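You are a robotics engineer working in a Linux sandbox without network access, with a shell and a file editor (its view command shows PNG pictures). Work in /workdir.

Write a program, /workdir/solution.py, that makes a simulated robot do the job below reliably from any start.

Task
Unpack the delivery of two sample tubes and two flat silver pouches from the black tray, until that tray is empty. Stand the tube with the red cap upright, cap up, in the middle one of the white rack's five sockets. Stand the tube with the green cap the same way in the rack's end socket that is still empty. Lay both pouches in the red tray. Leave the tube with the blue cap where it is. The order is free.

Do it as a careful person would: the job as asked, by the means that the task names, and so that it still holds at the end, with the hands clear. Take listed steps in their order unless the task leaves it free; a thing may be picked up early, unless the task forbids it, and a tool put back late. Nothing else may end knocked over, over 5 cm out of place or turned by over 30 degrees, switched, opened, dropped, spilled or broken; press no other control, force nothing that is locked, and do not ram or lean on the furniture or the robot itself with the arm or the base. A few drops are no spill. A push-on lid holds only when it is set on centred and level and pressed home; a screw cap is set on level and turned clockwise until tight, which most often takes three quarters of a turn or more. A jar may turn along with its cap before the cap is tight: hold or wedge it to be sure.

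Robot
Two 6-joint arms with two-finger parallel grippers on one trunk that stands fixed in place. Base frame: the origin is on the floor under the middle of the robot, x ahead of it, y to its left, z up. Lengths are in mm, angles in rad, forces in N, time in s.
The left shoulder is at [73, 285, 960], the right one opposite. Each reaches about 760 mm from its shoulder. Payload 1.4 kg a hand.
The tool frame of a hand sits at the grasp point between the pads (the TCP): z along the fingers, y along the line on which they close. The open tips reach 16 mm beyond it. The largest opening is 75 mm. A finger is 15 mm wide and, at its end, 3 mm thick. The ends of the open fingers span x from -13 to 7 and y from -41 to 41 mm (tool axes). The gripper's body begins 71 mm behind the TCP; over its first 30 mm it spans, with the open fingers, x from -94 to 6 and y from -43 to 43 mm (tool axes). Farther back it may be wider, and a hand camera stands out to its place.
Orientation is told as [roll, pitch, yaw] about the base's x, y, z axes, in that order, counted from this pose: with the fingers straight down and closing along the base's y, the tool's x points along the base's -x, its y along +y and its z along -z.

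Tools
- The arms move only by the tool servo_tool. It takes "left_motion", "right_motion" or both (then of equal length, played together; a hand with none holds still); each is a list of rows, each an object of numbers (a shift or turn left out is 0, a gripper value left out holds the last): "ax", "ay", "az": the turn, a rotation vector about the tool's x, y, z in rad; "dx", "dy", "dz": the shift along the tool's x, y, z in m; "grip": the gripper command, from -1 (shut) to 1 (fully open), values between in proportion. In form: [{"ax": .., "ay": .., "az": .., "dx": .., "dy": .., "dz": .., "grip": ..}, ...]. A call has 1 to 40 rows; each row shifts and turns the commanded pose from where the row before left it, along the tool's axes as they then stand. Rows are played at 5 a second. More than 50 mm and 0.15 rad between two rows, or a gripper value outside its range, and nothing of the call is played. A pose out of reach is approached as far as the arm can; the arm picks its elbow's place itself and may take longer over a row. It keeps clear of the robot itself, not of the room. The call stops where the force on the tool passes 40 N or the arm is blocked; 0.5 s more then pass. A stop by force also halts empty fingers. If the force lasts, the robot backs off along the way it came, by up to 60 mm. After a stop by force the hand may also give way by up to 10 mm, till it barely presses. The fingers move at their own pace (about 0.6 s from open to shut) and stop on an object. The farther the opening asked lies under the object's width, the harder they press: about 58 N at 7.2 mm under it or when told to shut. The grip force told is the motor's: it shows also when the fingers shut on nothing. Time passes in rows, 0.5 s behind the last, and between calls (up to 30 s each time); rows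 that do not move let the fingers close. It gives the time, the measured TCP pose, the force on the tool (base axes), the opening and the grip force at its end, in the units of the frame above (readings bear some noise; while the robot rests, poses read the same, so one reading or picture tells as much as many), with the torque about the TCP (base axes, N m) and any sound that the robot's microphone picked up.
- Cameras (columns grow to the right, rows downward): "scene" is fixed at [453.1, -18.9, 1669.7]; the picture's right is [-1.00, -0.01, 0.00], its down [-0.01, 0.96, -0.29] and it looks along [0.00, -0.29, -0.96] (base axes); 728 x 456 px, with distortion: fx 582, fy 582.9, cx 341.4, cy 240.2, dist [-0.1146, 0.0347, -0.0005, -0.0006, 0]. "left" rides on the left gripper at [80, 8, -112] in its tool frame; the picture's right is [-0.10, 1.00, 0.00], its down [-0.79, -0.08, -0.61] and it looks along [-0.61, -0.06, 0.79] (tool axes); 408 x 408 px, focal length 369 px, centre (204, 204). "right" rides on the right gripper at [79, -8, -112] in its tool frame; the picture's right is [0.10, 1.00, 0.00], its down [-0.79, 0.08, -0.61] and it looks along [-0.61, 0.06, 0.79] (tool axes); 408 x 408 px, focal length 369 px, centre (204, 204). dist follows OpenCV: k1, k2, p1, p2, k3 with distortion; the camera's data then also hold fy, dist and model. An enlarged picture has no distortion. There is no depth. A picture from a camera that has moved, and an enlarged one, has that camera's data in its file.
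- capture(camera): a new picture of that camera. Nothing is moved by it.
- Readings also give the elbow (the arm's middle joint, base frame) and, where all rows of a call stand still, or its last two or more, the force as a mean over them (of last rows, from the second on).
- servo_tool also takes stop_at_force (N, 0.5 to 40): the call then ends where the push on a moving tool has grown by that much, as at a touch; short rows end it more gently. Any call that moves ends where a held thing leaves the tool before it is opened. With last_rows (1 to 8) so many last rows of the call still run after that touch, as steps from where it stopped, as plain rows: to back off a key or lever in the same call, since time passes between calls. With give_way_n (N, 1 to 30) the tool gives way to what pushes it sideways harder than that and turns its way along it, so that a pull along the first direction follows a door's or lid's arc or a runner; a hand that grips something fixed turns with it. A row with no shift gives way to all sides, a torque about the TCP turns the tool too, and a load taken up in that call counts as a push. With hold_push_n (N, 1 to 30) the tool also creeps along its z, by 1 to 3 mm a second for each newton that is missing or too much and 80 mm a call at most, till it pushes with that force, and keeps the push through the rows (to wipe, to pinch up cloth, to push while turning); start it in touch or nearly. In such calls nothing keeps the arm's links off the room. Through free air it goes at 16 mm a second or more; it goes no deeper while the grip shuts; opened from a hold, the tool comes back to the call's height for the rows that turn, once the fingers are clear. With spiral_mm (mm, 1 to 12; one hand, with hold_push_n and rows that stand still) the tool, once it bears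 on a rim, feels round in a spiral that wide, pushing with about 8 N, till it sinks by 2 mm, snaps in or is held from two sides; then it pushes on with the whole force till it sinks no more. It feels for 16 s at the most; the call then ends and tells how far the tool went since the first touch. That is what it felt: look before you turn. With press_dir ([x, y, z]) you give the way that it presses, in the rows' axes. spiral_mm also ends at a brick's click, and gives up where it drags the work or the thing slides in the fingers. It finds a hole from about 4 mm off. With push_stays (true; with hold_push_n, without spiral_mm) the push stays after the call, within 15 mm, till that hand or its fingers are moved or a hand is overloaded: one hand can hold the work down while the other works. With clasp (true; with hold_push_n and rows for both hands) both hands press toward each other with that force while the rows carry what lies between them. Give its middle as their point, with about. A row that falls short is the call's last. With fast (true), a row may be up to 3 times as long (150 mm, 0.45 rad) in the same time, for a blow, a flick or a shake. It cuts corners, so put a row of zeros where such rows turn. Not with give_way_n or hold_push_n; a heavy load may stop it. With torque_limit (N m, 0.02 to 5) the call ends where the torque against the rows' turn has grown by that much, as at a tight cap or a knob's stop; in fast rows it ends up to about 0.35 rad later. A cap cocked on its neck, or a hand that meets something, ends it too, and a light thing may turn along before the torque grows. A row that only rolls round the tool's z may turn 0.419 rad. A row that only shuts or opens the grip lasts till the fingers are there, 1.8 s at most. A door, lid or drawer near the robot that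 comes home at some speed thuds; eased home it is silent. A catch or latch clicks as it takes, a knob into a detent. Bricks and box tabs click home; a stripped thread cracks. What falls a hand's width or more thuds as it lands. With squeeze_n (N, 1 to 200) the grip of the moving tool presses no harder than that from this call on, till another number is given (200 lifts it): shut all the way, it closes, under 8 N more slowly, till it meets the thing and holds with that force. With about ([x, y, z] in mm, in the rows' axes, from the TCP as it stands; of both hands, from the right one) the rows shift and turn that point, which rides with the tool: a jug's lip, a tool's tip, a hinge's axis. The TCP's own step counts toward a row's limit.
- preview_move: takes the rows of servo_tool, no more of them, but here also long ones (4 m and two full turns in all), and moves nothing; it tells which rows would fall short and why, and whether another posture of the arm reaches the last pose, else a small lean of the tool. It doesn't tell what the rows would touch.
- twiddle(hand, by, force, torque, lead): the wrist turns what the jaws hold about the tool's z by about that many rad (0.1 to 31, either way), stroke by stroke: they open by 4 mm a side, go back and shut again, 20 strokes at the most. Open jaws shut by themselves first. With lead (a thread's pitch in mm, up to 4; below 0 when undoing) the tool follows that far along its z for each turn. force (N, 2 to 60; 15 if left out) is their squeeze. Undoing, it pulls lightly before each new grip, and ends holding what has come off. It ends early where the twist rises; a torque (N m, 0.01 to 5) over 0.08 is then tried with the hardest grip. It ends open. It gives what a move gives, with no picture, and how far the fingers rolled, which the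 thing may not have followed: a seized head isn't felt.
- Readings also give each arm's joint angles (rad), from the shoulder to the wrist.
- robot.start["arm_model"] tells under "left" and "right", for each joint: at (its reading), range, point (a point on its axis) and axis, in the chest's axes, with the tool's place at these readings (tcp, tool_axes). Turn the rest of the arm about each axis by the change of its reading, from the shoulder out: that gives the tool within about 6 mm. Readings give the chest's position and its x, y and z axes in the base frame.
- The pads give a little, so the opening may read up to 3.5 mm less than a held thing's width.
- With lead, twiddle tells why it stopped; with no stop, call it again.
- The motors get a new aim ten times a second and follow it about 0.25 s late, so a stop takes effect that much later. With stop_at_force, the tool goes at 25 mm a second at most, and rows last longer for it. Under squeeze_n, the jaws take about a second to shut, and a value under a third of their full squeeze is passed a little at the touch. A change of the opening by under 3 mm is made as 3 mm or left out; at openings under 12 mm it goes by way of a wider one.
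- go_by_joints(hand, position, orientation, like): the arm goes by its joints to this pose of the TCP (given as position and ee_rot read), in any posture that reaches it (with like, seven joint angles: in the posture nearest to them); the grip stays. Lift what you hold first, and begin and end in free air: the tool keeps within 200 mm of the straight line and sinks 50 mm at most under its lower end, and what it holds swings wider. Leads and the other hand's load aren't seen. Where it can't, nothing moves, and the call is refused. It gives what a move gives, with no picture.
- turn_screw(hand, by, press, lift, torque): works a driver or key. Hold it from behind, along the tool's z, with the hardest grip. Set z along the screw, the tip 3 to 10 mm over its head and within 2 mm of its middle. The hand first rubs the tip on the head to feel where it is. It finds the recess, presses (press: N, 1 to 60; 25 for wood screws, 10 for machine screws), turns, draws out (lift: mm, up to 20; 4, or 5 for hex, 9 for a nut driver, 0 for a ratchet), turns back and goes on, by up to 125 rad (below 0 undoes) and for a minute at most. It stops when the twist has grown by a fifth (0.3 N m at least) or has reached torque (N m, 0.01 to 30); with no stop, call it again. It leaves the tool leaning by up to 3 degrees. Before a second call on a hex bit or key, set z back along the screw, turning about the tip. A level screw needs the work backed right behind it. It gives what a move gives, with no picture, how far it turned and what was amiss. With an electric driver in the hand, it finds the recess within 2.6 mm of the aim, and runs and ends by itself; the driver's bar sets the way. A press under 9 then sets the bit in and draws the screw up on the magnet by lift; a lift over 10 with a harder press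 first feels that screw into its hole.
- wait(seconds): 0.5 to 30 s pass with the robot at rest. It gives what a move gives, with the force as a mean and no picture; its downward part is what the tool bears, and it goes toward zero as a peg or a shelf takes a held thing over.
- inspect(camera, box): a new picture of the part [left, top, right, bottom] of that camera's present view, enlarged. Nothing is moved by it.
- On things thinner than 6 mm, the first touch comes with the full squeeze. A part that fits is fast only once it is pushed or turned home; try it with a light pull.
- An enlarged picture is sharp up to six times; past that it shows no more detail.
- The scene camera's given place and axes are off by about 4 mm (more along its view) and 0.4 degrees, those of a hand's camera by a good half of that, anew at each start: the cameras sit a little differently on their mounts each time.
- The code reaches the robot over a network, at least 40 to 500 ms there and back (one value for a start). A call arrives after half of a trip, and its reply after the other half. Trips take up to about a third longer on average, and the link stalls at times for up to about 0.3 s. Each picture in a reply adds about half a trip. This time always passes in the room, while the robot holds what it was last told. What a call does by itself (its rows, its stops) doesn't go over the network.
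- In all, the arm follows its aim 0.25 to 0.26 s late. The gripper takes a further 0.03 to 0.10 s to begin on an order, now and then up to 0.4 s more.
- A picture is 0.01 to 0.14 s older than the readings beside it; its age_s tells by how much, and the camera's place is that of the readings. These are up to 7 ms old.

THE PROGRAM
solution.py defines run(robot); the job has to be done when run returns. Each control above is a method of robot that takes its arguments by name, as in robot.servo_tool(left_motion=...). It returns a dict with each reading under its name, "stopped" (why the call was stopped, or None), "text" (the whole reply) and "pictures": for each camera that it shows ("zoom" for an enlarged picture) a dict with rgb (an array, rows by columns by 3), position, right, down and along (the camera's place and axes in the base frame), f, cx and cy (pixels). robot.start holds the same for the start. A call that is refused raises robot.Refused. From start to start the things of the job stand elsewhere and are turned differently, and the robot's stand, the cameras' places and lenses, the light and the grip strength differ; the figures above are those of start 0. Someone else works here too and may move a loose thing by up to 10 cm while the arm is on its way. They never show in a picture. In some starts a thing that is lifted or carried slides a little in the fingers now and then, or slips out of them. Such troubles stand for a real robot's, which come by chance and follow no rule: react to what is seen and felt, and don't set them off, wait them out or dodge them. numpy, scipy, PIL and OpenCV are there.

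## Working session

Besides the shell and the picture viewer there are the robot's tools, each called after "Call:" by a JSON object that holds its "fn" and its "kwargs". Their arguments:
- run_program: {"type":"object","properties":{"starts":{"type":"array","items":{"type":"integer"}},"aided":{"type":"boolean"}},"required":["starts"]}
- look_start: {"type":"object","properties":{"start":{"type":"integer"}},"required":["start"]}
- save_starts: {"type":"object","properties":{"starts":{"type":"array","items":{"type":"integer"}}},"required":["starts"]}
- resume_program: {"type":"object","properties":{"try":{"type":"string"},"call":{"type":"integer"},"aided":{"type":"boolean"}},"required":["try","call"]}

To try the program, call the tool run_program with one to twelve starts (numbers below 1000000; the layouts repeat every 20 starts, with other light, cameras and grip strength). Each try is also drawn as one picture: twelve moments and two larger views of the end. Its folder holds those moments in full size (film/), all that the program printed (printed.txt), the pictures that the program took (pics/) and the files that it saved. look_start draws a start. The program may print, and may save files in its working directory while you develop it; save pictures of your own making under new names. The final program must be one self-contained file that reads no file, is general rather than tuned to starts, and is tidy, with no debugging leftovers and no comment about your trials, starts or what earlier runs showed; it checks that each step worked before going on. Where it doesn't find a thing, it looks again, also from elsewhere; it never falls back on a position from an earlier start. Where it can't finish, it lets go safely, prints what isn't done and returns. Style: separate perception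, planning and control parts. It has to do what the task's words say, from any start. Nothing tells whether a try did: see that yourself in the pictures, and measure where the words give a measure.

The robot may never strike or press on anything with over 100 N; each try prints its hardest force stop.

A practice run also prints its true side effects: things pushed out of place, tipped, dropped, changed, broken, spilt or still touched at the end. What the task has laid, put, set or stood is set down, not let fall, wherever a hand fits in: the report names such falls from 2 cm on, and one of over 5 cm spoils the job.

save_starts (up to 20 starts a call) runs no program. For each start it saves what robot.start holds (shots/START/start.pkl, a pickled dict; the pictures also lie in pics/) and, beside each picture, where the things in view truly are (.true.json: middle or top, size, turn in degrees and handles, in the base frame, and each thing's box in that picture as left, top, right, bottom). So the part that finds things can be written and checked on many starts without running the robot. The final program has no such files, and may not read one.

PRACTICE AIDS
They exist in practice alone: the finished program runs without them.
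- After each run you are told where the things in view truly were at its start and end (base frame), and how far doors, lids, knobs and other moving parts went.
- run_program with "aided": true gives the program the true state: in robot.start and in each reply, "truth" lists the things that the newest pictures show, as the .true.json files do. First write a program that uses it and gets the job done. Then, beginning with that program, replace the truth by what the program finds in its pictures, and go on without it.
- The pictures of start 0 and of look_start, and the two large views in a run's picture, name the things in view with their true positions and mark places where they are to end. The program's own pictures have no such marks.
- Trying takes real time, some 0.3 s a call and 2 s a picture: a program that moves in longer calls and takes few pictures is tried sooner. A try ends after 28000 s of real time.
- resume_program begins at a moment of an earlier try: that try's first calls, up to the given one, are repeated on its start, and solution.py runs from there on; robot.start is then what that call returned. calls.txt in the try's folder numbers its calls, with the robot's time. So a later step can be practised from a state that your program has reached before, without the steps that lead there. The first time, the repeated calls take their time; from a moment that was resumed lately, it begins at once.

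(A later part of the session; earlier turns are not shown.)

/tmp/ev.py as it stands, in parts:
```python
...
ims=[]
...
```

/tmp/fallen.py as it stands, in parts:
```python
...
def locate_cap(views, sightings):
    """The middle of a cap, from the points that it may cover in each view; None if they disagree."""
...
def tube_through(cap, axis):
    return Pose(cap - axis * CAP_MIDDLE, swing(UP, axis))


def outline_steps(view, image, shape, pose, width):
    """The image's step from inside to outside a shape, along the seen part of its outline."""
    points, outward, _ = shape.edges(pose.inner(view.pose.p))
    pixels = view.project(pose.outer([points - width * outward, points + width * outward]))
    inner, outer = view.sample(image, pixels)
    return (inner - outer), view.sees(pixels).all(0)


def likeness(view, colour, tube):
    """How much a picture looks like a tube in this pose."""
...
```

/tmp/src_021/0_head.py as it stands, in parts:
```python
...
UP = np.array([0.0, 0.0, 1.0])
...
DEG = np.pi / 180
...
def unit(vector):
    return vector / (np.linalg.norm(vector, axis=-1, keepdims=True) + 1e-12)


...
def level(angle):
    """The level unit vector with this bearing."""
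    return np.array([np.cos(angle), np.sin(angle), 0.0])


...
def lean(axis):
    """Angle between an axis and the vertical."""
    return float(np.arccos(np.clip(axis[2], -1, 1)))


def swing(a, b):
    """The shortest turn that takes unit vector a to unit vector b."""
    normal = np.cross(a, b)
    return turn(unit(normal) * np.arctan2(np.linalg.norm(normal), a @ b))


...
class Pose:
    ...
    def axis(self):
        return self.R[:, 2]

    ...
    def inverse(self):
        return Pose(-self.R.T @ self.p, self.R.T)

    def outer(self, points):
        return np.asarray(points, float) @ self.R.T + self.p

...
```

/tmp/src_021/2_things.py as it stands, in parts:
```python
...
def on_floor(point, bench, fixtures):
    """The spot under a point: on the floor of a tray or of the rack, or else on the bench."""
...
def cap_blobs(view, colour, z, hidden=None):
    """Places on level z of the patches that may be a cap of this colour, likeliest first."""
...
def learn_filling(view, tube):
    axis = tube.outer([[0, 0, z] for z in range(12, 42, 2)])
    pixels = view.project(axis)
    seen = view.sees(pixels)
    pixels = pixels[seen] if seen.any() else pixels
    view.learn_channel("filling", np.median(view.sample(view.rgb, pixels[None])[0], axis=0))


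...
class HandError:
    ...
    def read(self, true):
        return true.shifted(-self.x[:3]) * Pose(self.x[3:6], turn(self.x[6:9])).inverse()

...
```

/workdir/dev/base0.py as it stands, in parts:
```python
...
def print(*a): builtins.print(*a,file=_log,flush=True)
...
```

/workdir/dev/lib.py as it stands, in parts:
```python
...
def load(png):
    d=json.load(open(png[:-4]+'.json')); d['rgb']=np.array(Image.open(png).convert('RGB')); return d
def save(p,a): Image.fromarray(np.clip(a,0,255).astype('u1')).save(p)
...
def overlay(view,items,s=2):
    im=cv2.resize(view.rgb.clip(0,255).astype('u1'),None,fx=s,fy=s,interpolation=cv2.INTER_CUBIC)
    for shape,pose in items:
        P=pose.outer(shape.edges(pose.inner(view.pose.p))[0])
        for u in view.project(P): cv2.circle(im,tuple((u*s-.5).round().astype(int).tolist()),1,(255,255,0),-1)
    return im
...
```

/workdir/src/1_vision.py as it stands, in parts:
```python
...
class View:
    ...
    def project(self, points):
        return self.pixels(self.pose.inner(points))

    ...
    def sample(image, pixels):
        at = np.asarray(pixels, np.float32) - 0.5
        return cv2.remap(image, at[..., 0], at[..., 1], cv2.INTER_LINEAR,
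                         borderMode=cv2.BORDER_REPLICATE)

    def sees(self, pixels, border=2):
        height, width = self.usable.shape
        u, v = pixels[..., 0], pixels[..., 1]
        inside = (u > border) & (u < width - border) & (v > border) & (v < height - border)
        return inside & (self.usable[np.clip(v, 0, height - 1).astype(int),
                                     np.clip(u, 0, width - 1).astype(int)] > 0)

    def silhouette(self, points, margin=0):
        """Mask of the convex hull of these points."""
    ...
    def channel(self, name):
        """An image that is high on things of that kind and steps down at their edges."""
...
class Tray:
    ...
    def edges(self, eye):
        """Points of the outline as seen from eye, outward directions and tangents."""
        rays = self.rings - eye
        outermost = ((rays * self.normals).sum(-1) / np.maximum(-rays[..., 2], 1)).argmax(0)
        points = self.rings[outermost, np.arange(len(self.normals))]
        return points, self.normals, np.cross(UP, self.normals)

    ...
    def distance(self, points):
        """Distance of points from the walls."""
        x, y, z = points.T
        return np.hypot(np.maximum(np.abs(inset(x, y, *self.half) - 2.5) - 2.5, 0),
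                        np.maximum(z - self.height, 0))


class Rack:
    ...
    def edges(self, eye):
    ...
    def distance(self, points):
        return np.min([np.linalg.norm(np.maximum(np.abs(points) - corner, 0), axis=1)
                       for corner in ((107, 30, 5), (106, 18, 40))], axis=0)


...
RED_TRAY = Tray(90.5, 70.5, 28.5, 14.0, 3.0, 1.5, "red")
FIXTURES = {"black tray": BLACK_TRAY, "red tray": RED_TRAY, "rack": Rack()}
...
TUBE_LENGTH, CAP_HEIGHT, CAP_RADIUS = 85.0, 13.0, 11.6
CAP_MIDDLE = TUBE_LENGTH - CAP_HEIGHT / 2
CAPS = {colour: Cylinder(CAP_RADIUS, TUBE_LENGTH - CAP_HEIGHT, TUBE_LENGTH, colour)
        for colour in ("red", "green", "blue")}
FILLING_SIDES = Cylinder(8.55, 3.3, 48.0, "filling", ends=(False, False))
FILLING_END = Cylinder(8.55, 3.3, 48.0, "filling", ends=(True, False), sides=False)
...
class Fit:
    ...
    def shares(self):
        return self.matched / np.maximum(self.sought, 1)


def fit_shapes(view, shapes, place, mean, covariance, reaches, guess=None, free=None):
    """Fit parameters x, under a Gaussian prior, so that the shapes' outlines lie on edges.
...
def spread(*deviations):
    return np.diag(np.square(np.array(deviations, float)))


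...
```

View /tmp/m.png

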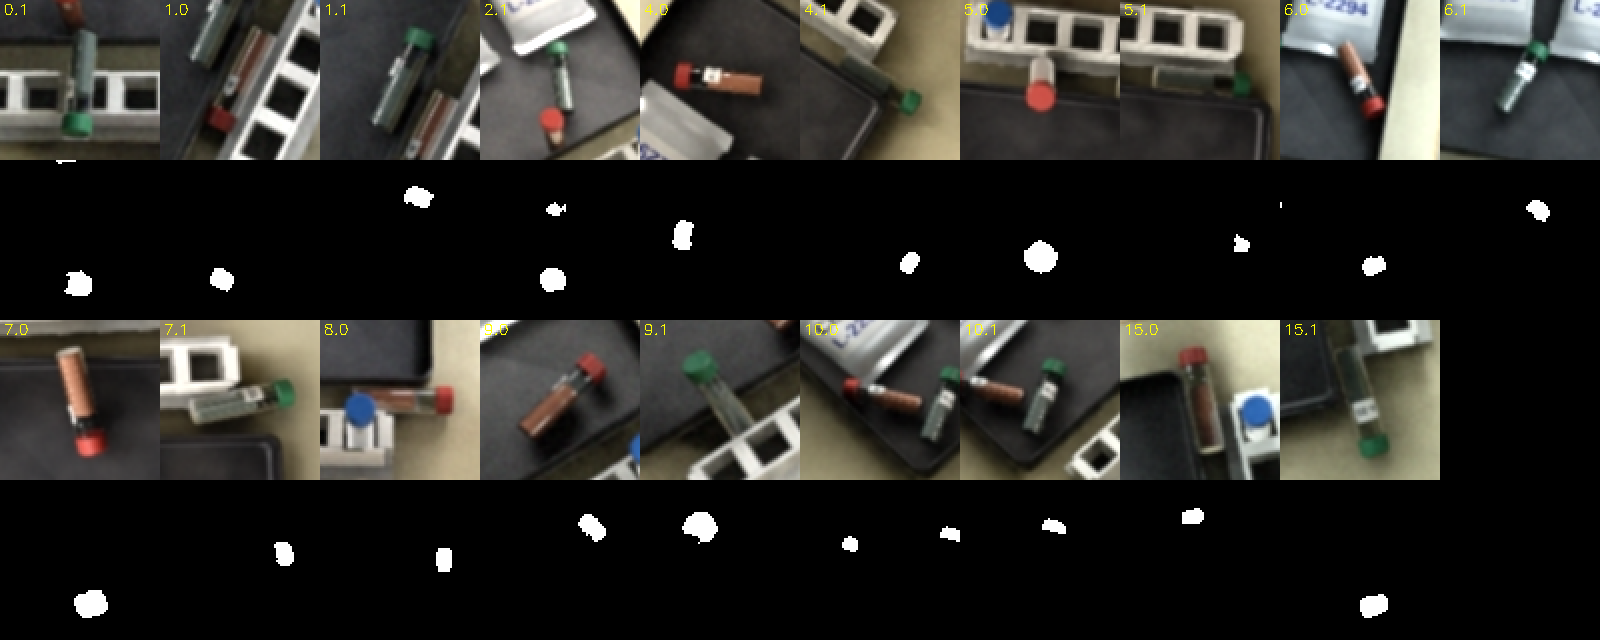

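```bash
cd /workdir; cat >> /tmp/fallen.py <<'Q'


def directions():
    return [np.cos(rise) * level(angle) + np.sin(rise) * UP for rise in np.arange(-32, 91, 8) * DEG
            for angle in np.linspace(0, 2 * np.pi, 1 + int(50 * np.cos(rise)), endpoint=False)]


def fit_tube(views, colour, cap, axis):
    across = swing(UP, axis)[:, :2]

    def pose(x):
        return tube_through(cap + x[:3], unit(axis + across @ x[3:]))

    x, covariance, matched = np.zeros(5), spread(3, 3, 5, 8 * DEG, 8 * DEG), 0
    for view in views:
        to_camera = view.pose.inverse()
        learn_filling(view, pose(x))
        fit = fit_shapes(view, [CAPS[colour], FILLING_SIDES, FILLING_END], lambda x: [to_camera * pose(x)] * 3,
                         x, covariance, (6, 4, 3) if view is not views[0] else (3, 3))
        x, covariance = fit.x, fit.covariance + spread(1, 1, 1, 0.5 * DEG, 0.5 * DEG)
    return pose(x)
Q
cat > /tmp/t8.py <<'Q'
import itertools
exec(open('/workdir/dev/lib.py').read())
def note(*a,**k): pass
exec(open('/tmp/fallen.py').read())
data=pickle.load(open('/tmp/fallen.pkl','rb')); ims=[]
W=eval(sys.argv[1]) if len(sys.argv)>1 else (1,2,1)
for d in data:
    t=d['truth']; c=np.array(t['centre'])+d['off']; views=d['views']
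    for v in views: v.log=np.log(v.rgb+12)
    for colour in ('red','green'):
        sg=[cap_blobs(v,colour,d['bench']+45, v.silhouette(d['fixtures']['red tray'].outer(RED_TRAY.hull),3) if colour=='red' else None) for v in views]
        cap=locate_cap(views,sg)
        if cap is None or np.linalg.norm(cap-c)>50: continue
        t0=time.time(); cap=cap-UP*3
        cands=[tube_through(cap,a) for a in directions()]
        cands=[p for p in cands if p.p[2]>d['bench']-8]
        def score(p): return np.sum([likeness(v,colour,p) for v in views],axis=0)
        S=np.array([score(p) for p in cands])@W
        order=np.argsort(-S); picks=[]
        for i in order:
            if all(cands[i].axis@q.axis<np.cos(20*DEG) for q in picks): picks.append(cands[i])
            if len(picks)==5: break
        fits=[fit_tube(views,colour,cap,p.axis) for p in picks]
        sc=np.array([score(p)@W for p in fits]); best=fits[sc.argmax()]
        e=best.outer(UP*42.5)-c
        print(d['s'],d['k'],colour,'first',np.linalg.norm(picks[0].outer(UP*42.5)-c).round(1),'err',e.round(1),'lean',round(lean(best.axis)/DEG),t['tilt'],sc,score(best),round(time.time()-t0,1))
Q
python3 /tmp/t8.py
```

```text
0 0 red first 2.0 err [ 3.1 -2.1  1.9] lean 7 0 [5.83 4.99 4.46 4.98 4.31] [2.96 0.97 0.92] 0.9
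0 1 green first 3.2 err [-0.7 -0.5  0.5] lean 90 90 [6.26 5.48 4.16 4.   3.53] [2.7  0.8  1.95] 0.8
1 0 red first 4.5 err [-1.5 -0.9  8.3] lean 88 90 [5.86 4.93 4.12 3.79 4.07] [1.24 1.69 1.25] 0.6
1 1 green first 6.9 err [-0.8  1.   5.6] lean 90 90 [6.97 5.02 4.4  4.38 3.06] [2.06 1.44 2.02] 0.6
2 0 red first 0.5 err [-3.5 -4.1  1.8] lean 7 0 [5.7  4.35 4.64 4.78 3.89] [2.91 0.95 0.9 ] 0.9
2 1 green first 13.4 err [  3.  -13.7 -10.6] lean 87 90 [5.6  3.94 2.22 2.41 2.62] [1.61 1.43 1.13] 0.6Traceback (most recent call last):
  File "/tmp/t8.py", line 18, in <module>
    S=np.array([score(p) for p in cands])@W
                ~~~~~^^^
  File "/tmp/t8.py", line 17, in score
    def score(p): return np.sum([likeness(v,colour,p) for v in views],axis=0)
                                 ~~~~~~~~^^^^^^^^^^^^
  File "<string>", line 39, in likeness
  File "<string>", line 31, in outline_steps
  File "/workdir/src/1_vision.py", line 46, in sample
    return cv2.remap(image, at[..., 0], at[..., 1], cv2.INTER_LINEAR,
           ~~~~~~~~~^^^^^^^^^^^^^^^^^^^^^^^^^^^^^^^^^^^^^^^^^^^^^^^^^
                     borderMode=cv2.BORDER_REPLICATE)
                     ^^^^^^^^^^^^^^^^^^^^^^^^^^^^^^^^
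cv2.error: OpenCV(4.12.0) /io/opencv/modules/imgproc/src/imgwarp.cpp:1703: error: (-215:Assertion failed) !_map1.empty() in function 'remap'
```

```bash
cd /workdir; python3 - <<'Q'
s=open('/tmp/fallen.py').read()
s=s.replace("""    pixels = view.project(pose.outer([points - width""","""    if not len(points): return np.zeros((0,3)), np.zeros(0,bool)
    pixels = view.project(pose.outer([points - width""")
open('/tmp/fallen.py','w').write(s)
s=open('/tmp/t8.py').read()
s+='''        for v in views:
            im=overlay(v,[(sh,best) for sh in (CAPS[colour],FILLING_SIDES,FILLING_END)]+[(FIXTURES[n],p) for n,p in d['fixtures'].items()],1 if v is not views[0] else 3)
            u=(v.project(c)*(1 if v is not views[0] else 3)).astype(int); im=np.pad(im,((300,300),(300,300),(0,0)))[u[1]+210:u[1]+390,u[0]+210:u[0]+390].copy(); cv2.putText(im,f"{d['s']}.{d['k']}",(3,14),0,.5,(0,255,255)); ims.append(im)
while len(ims)%9: ims.append(ims[0]*0)
save('/tmp/m.png',np.vstack([np.hstack(ims[i:i+9]) for i in range(0,len(ims),9)]))
'''
open('/tmp/t8.py','w').write(s)
Q
python3 /tmp/t8.py
```

```text
0 0 red first 2.0 err [ 3.1 -2.1  1.9] lean 7 0 [5.83 4.99 4.46 4.98 4.31] [2.96 0.97 0.92] 1.0
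0 1 green first 3.2 err [-0.7 -0.5  0.5] lean 90 90 [6.26 5.48 4.16 4.   3.53] [2.7  0.8  1.95] 0.8
1 0 red first 4.5 err [-1.5 -0.9  8.3] lean 88 90 [5.86 4.93 4.12 3.79 4.07] [1.24 1.69 1.25] 0.7
1 1 green first 6.9 err [-0.8  1.   5.6] lean 90 90 [6.97 5.02 4.4  4.38 3.06] [2.06 1.44 2.02] 0.7
2 0 red first 0.5 err [-3.5 -4.1  1.8] lean 7 0 [5.7  4.35 4.64 4.78 3.89] [2.91 0.95 0.9 ] 0.9
2 1 green first 13.4 err [  3.  -13.7 -10.6] lean 87 90 [5.6  3.94 2.22 2.41 2.62] [1.61 1.43 1.13] 0.5
3 0 red first 3.8 err [1.3 0.5 0.2] lean 3 0 [6.45 4.75 4.63 4.55 4.4 ] [2.98 1.14 1.19] 0.9
3 1 green first 2.3 err [0.9 0.7 1.3] lean 3 0 [6.17 4.32 4.43 4.85 4.43] [2.74 1.05 1.34] 0.9
4 0 red first 3.1 err [-0.9 -0.5  4. ] lean 89 90 [8.67 5.53 3.81 3.97 4.33] [2.43 2.08 2.08] 0.6
4 1 green first 19.0 err [ 27.9 -34.3  12.1] lean 109 90 [2.69 2.45 3.58 3.33 2.89] [1.88 0.61 0.47] 0.6
5 0 red first 3.3 err [0.1 2.9 1.9] lean 31 27 [5.9  5.22 5.07 3.5  4.86] [2.93 0.94 1.08] 1.0
5 1 green first 13.4 err [0.7 6.4 3.6] lean 93 90 [5.72 4.95 3.51 4.94 3.48] [1.31 1.61 1.18] 0.7
6 0 red first 9.5 err [ 0.1 -1.9  4.4] lean 94 91 [4.7  6.15 4.63 5.97 4.91] [2.44 1.43 0.84] 0.6
6 1 green first 5.8 err [ 1.3 -2.1  1.7] lean 92 90 [6.89 5.93 5.66 2.95 4.14] [2.01 1.5  1.87] 0.6
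7 0 red first 0.7 err [-0.4 -1.1  1.1] lean 105 108 [7.56 5.54 7.47 4.46 4.13] [2.85 1.93 0.86] 0.6
7 1 green first 9.8 err [  1.2   0.3 -10.1] lean 83 96 [3.48 3.37 3.91 3.48 3.58] [2.02 0.69 0.51] 0.6
8 0 red first 11.1 err [ 0.3 -5.5  5.1] lean 94 90 [4.99 4.19 4.15 3.72 3.24] [2.11 1.24 0.39] 0.6
8 1 green first 3.4 err [0.3 9.5 2.9] lean 18 0 [5.18 4.53 4.52 5.56 3.8 ] [2.7  0.84 1.19] 0.9
9 0 red first 4.8 err [-1.1 -5.1 -3. ] lean 85 90 [6.55 5.73 5.21 3.8  4.35] [2.52 1.47 1.08] 0.5
9 1 green first 3.6 err [ 0.9 -4.1 -1.4] lean 30 33 [5.95 4.4  4.06 4.89 4.65] [2.61 1.17 1.  ] 0.9
10 0 red first 24.6 err [ 4.8 -0.5 24. ] lean 124 90 [5.18 5.16 2.9  3.87 4.18] [2.06 1.2  0.71] 0.6
10 1 green first 4.2 err [-3.6  1.1  5.8] lean 89 90 [8.52 5.4  4.37 3.55 3.77] [2.3  2.07 2.07] 0.6
15 0 red first 8.8 err [-0.6 -0.9  1.8] lean 93 90 [4.62 4.28 4.2  3.08 3.78] [1.96 0.85 0.97] 0.6
15 1 green first 23.0 err [ 13.1 -21.9  18.5] lean 114 90 [3.55 3.17 3.59 3.77 3.22] [1.89 0.8  0.28] 0.6
```

View /tmp/m.png

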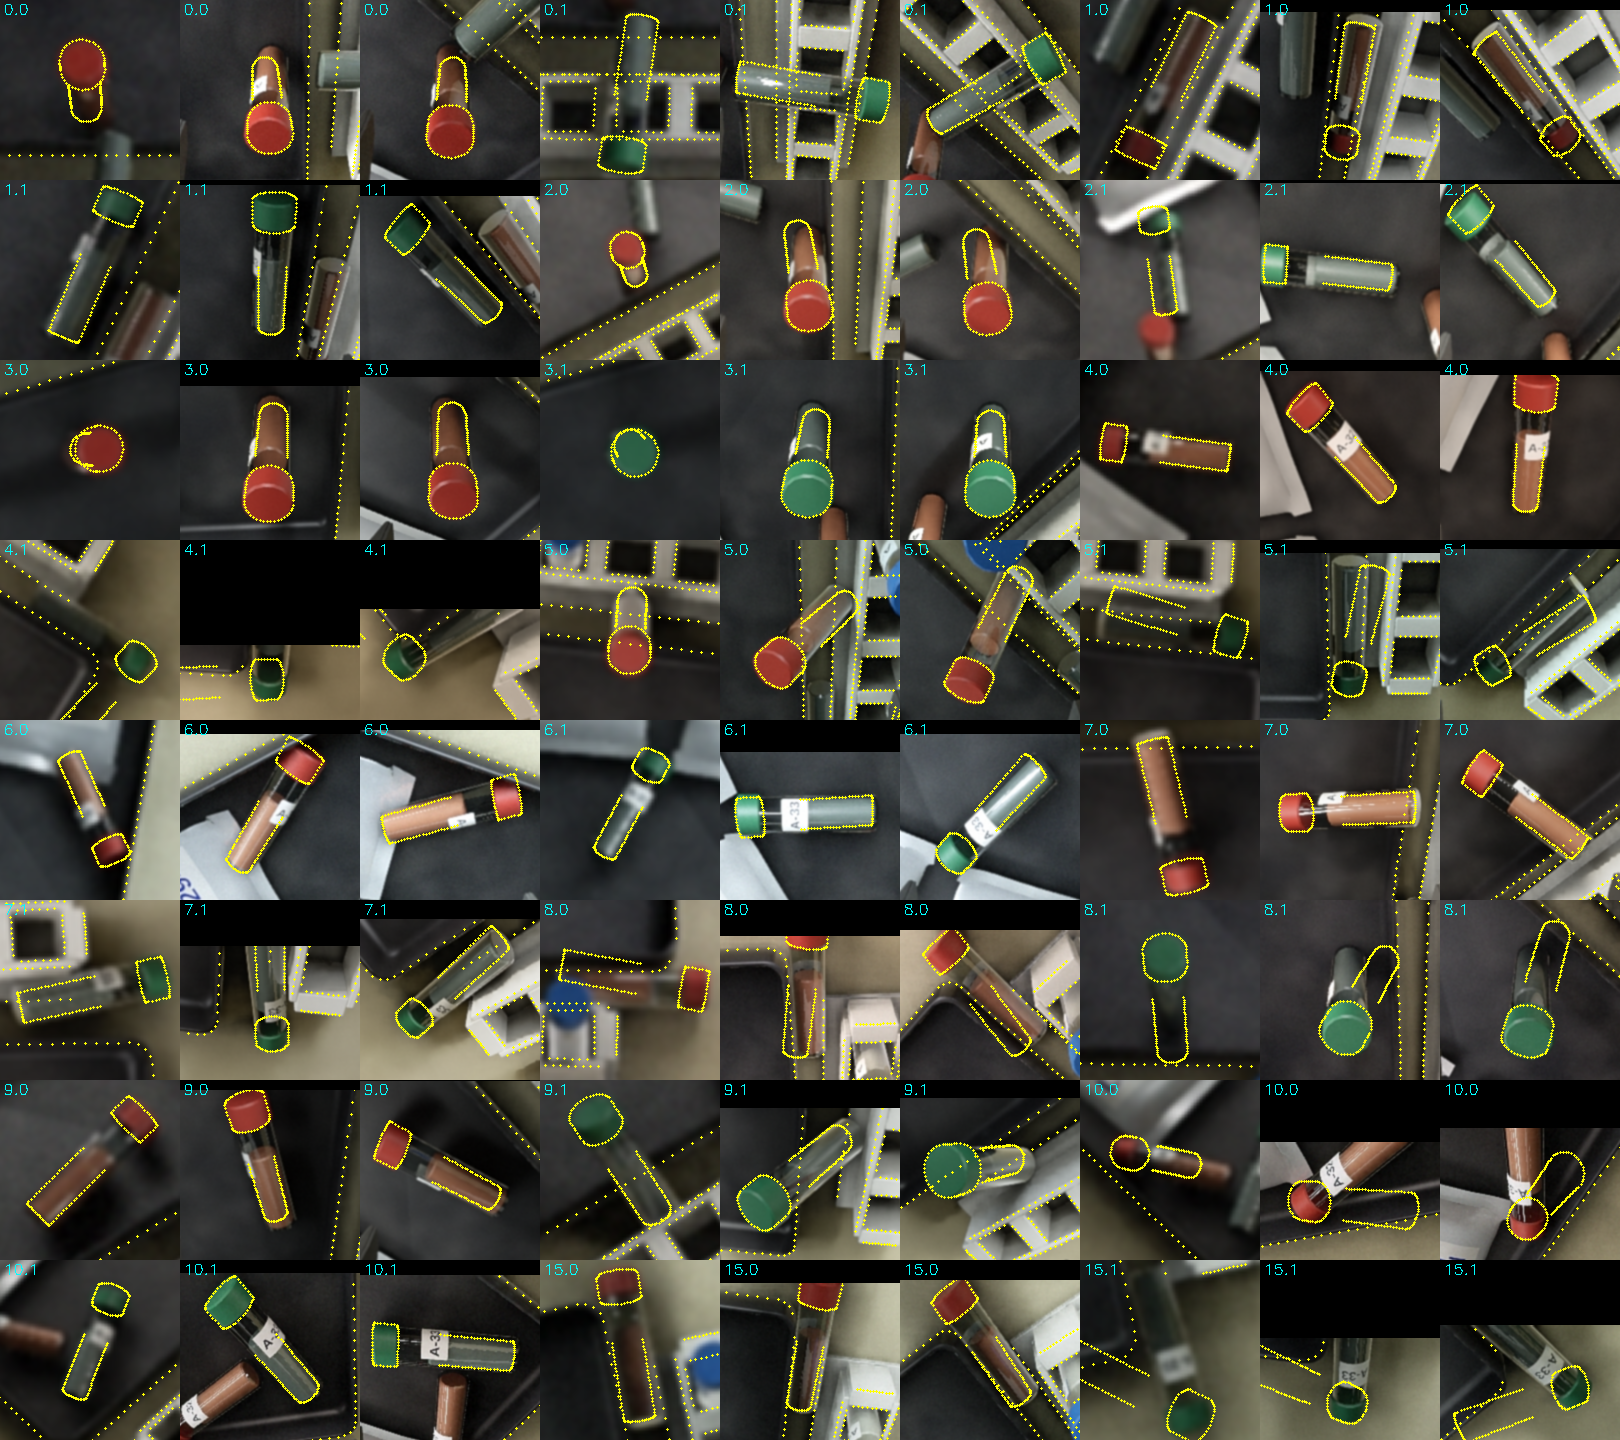

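```bash
cd /workdir; cat > /tmp/fallen.py <<'Q'
def clearance(points, bench, fixtures):
    """How far each point is from the bench, the rack and the trays' walls."""
    return np.min([points[:, 2] - bench]
                  + [FIXTURES[name].distance(pose.inner(points)) for name, pose in fixtures.items()], axis=0)


def fit_cap(view, colour, tube, rise=1.0):
    """The tube shifted so that its cap fits the picture, and the share of its outline that fits."""
    to_camera = view.pose.inverse()
    size = CAP_RADIUS * view.focal[0] / view.pose.inner(tube.outer(UP * CAP_MIDDLE))[2]
    fit = fit_shapes(view, [CAPS[colour]], lambda x: [to_camera * Pose(x, tube.R)], tube.p,
                     spread(10, 10, rise), (max(4, int(size / 2)), 4, 3, 3))
    return Pose(fit.x, tube.R), (fit.shares[0] if fit.sought[0] > 20 else 0.0)


def crossing(eyes, points):
    """The point nearest to all the lines from eye to point, and its distance from the farthest."""
    rays = unit(points - eyes)
    across = np.eye(3) - rays[:, :, None] * rays[:, None, :]
    point = np.linalg.lstsq(across.sum(0), np.einsum("nij,nj->i", across, eyes), rcond=None)[0]
    return point, np.linalg.norm(np.einsum("nij,nj->ni", across, point - eyes), axis=1).max()


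def locate_cap(views, sightings):
    """The middle of a cap, from the points that it may cover in each view; None if they disagree."""
    seen = [(view.pose.p, points) for view, points in zip(views, sightings) if points]
    for count in range(len(seen), 1, -1):
        point, miss = min((crossing(np.array([eye for eye, _ in chosen]), np.array(points))
                           for chosen in itertools.combinations(seen, count)
                           for points in itertools.product(*[points for _, points in chosen])),
                          key=lambda found: found[1])
        if miss < 9:
            return point
    return None


def outline_steps(view, image, shape, pose, width):
    """The image's steps from outside to inside along a shape's outline; 0 where that isn't seen."""
    points, outward, _ = shape.edges(pose.inner(view.pose.p))
    pixels = view.project(pose.outer([points - width * outward, points + width * outward]))
    inner, outer = view.sample(image, pixels) if len(points) else np.zeros((2, 0, 3))
    return (np.clip(inner - outer, -0.4, 0.4).T * view.sees(pixels).all(0)).T


def likeness(view, colour, tube):
    """How much a picture looks like a tube in this pose."""
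    cap = outline_steps(view, view.channel(colour), CAPS[colour], tube, 1.5)
    parts = [*np.split(outline_steps(view, view.log, FILLING_SIDES, tube, 3.0), 2),
             outline_steps(view, view.log, FILLING_END, tube, 2.0)]
    left, right, end = (np.linalg.norm(part.sum(0)) / max(len(part), 1) for part in parts)
    return W[0] * cap.mean() + W[1] * min(left, right) + W[2] * end + W[3]*(left+right)


def find_tube(views, colour, sightings, bench, fixtures):
    cap = locate_cap(views, sightings)
    if cap is None:
        return None
    lowest = on_floor(cap, bench, fixtures) + UP * CAP_RADIUS
    if cap[2] < lowest[2] + 14:
        cap = lowest
    axes = [np.cos(rise) * level(angle) + np.sin(rise) * UP for rise in np.arange(-30, 71, 6) * DEG
            for angle in np.linspace(0, 2 * np.pi, int(72 * np.cos(rise)), endpoint=False)]
    body = np.arange(8, 70, 10)[:, None]
    for _ in range(2):
        resting = [axis for axis in axes
                   if 5 < clearance(cap - (CAP_MIDDLE - body) * axis, bench, fixtures).min() < 17]
        tubes = [Pose(cap - axis * CAP_MIDDLE, swing(UP, axis)) for axis in resting + [UP]]
        tube = max(tubes, key=lambda t: sum(likeness(view, colour, t) for view in views))
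        fits = [fit_cap(view, colour, tube) for view in views]
        cap = np.median([fitted.outer(UP * CAP_MIDDLE) for fitted, share in fits if share > 0.4] + [cap], axis=0)
    return Pose(cap - tube.axis * CAP_MIDDLE, tube.R)
Q
cat > /tmp/t8.py <<'Q'
import itertools
exec(open('/workdir/dev/lib.py').read())
def note(*a,**k): pass
exec(open('/tmp/fallen.py').read())
data=pickle.load(open('/tmp/fallen.pkl','rb')); ims=[]
for W in eval(sys.argv[1]):
  out=[]
  for d in data:
    t=d['truth']; c=np.array(t['centre'])+d['off']; views=d['views']
    for v in views: v.log=np.log(v.rgb+12)
    for colour in ('red','green'):
        sg=[cap_blobs(v,colour,d['bench']+45, v.silhouette(d['fixtures']['red tray'].outer(RED_TRAY.hull),3) if colour=='red' else None)[:3] for v in views]
        cap=locate_cap(views,sg)
        if cap is None or np.linalg.norm(cap-c)>50: continue
        t0=time.time()
        best=find_tube(views,colour,sg,d['bench'],d['fixtures'])
        e=best.outer(UP*42.5)-c
        out.append(f"{d['s']}.{d['k']}:{np.linalg.norm(e):.0f}/{lean(best.axis)/DEG-t['tilt']:.0f}")
  print(W,' '.join(out),round(time.time()-t0,1))
Q
python3 /tmp/t8.py "[(2,2,1,0),(4,2,1,0),(4,1,1,0.5),(6,2,0.5,0.3),(2,1,0.5,1)]"
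```

```text
(2, 2, 1, 0) 0.0:2/0 0.1:4/-0 1.0:4/-0 1.1:4/6 2.0:3/0 2.1:12/-0 3.0:0/0 3.1:1/0 4.0:2/-0 4.1:19/30 5.0:1/3 5.1:8/6 6.0:2/-1 6.1:5/6 7.0:2/-0 7.1:8/12 8.0:1/-0 8.1:2/0 9.0:3/-0 9.1:4/-3 10.0:6/6 10.1:5/6 15.0:1/-0 15.1:30/24 1.1
(4, 2, 1, 0) 0.0:2/0 0.1:4/-0 1.0:4/-0 1.1:4/6 2.0:3/0 2.1:12/-0 3.0:0/0 3.1:1/0 4.0:2/-0 4.1:19/30 5.0:1/3 5.1:8/6 6.0:2/-1 6.1:5/6 7.0:2/-0 7.1:8/12 8.0:1/-0 8.1:2/0 9.0:3/-0 9.1:4/-3 10.0:6/6 10.1:5/6 15.0:1/-0 15.1:9/12 1.0
(4, 1, 1, 0.5) 0.0:2/0 0.1:4/-0 1.0:4/-0 1.1:4/6 2.0:3/0 2.1:13/-6 3.0:0/0 3.1:1/0 4.0:2/-0 4.1:19/30 5.0:1/3 5.1:8/6 6.0:2/-1 6.1:5/6 7.0:4/6 7.1:8/12 8.0:1/-0 8.1:2/0 9.0:3/-0 9.1:4/-3 10.0:6/6 10.1:5/6 15.0:1/-0 15.1:3/-0 1.1
(6, 2, 0.5, 0.3) 0.0:2/0 0.1:4/-0 1.0:4/-0 1.1:4/6 2.0:3/0 2.1:12/-0 3.0:0/0 3.1:1/0 4.0:2/-0 4.1:19/30 5.0:1/3 5.1:8/6 6.0:2/-1 6.1:5/6 7.0:2/-0 7.1:8/12 8.0:1/-0 8.1:2/0 9.0:3/-0 9.1:4/-3 10.0:6/6 10.1:5/6 15.0:1/-0 15.1:3/-0 1.1
(2, 1, 0.5, 1) 0.0:2/0 0.1:4/-0 1.0:4/-0 1.1:4/6 2.0:3/0 2.1:13/-6 3.0:0/0 3.1:1/0 4.0:2/-0 4.1:19/30 5.0:1/3 5.1:5/6 6.0:22/-1 6.1:5/6 7.0:2/-0 7.1:8/12 8.0:1/-0 8.1:2/0 9.0:3/-0 9.1:4/-3 10.0:6/6 10.1:5/6 15.0:1/-0 15.1:30/24 1.1
```

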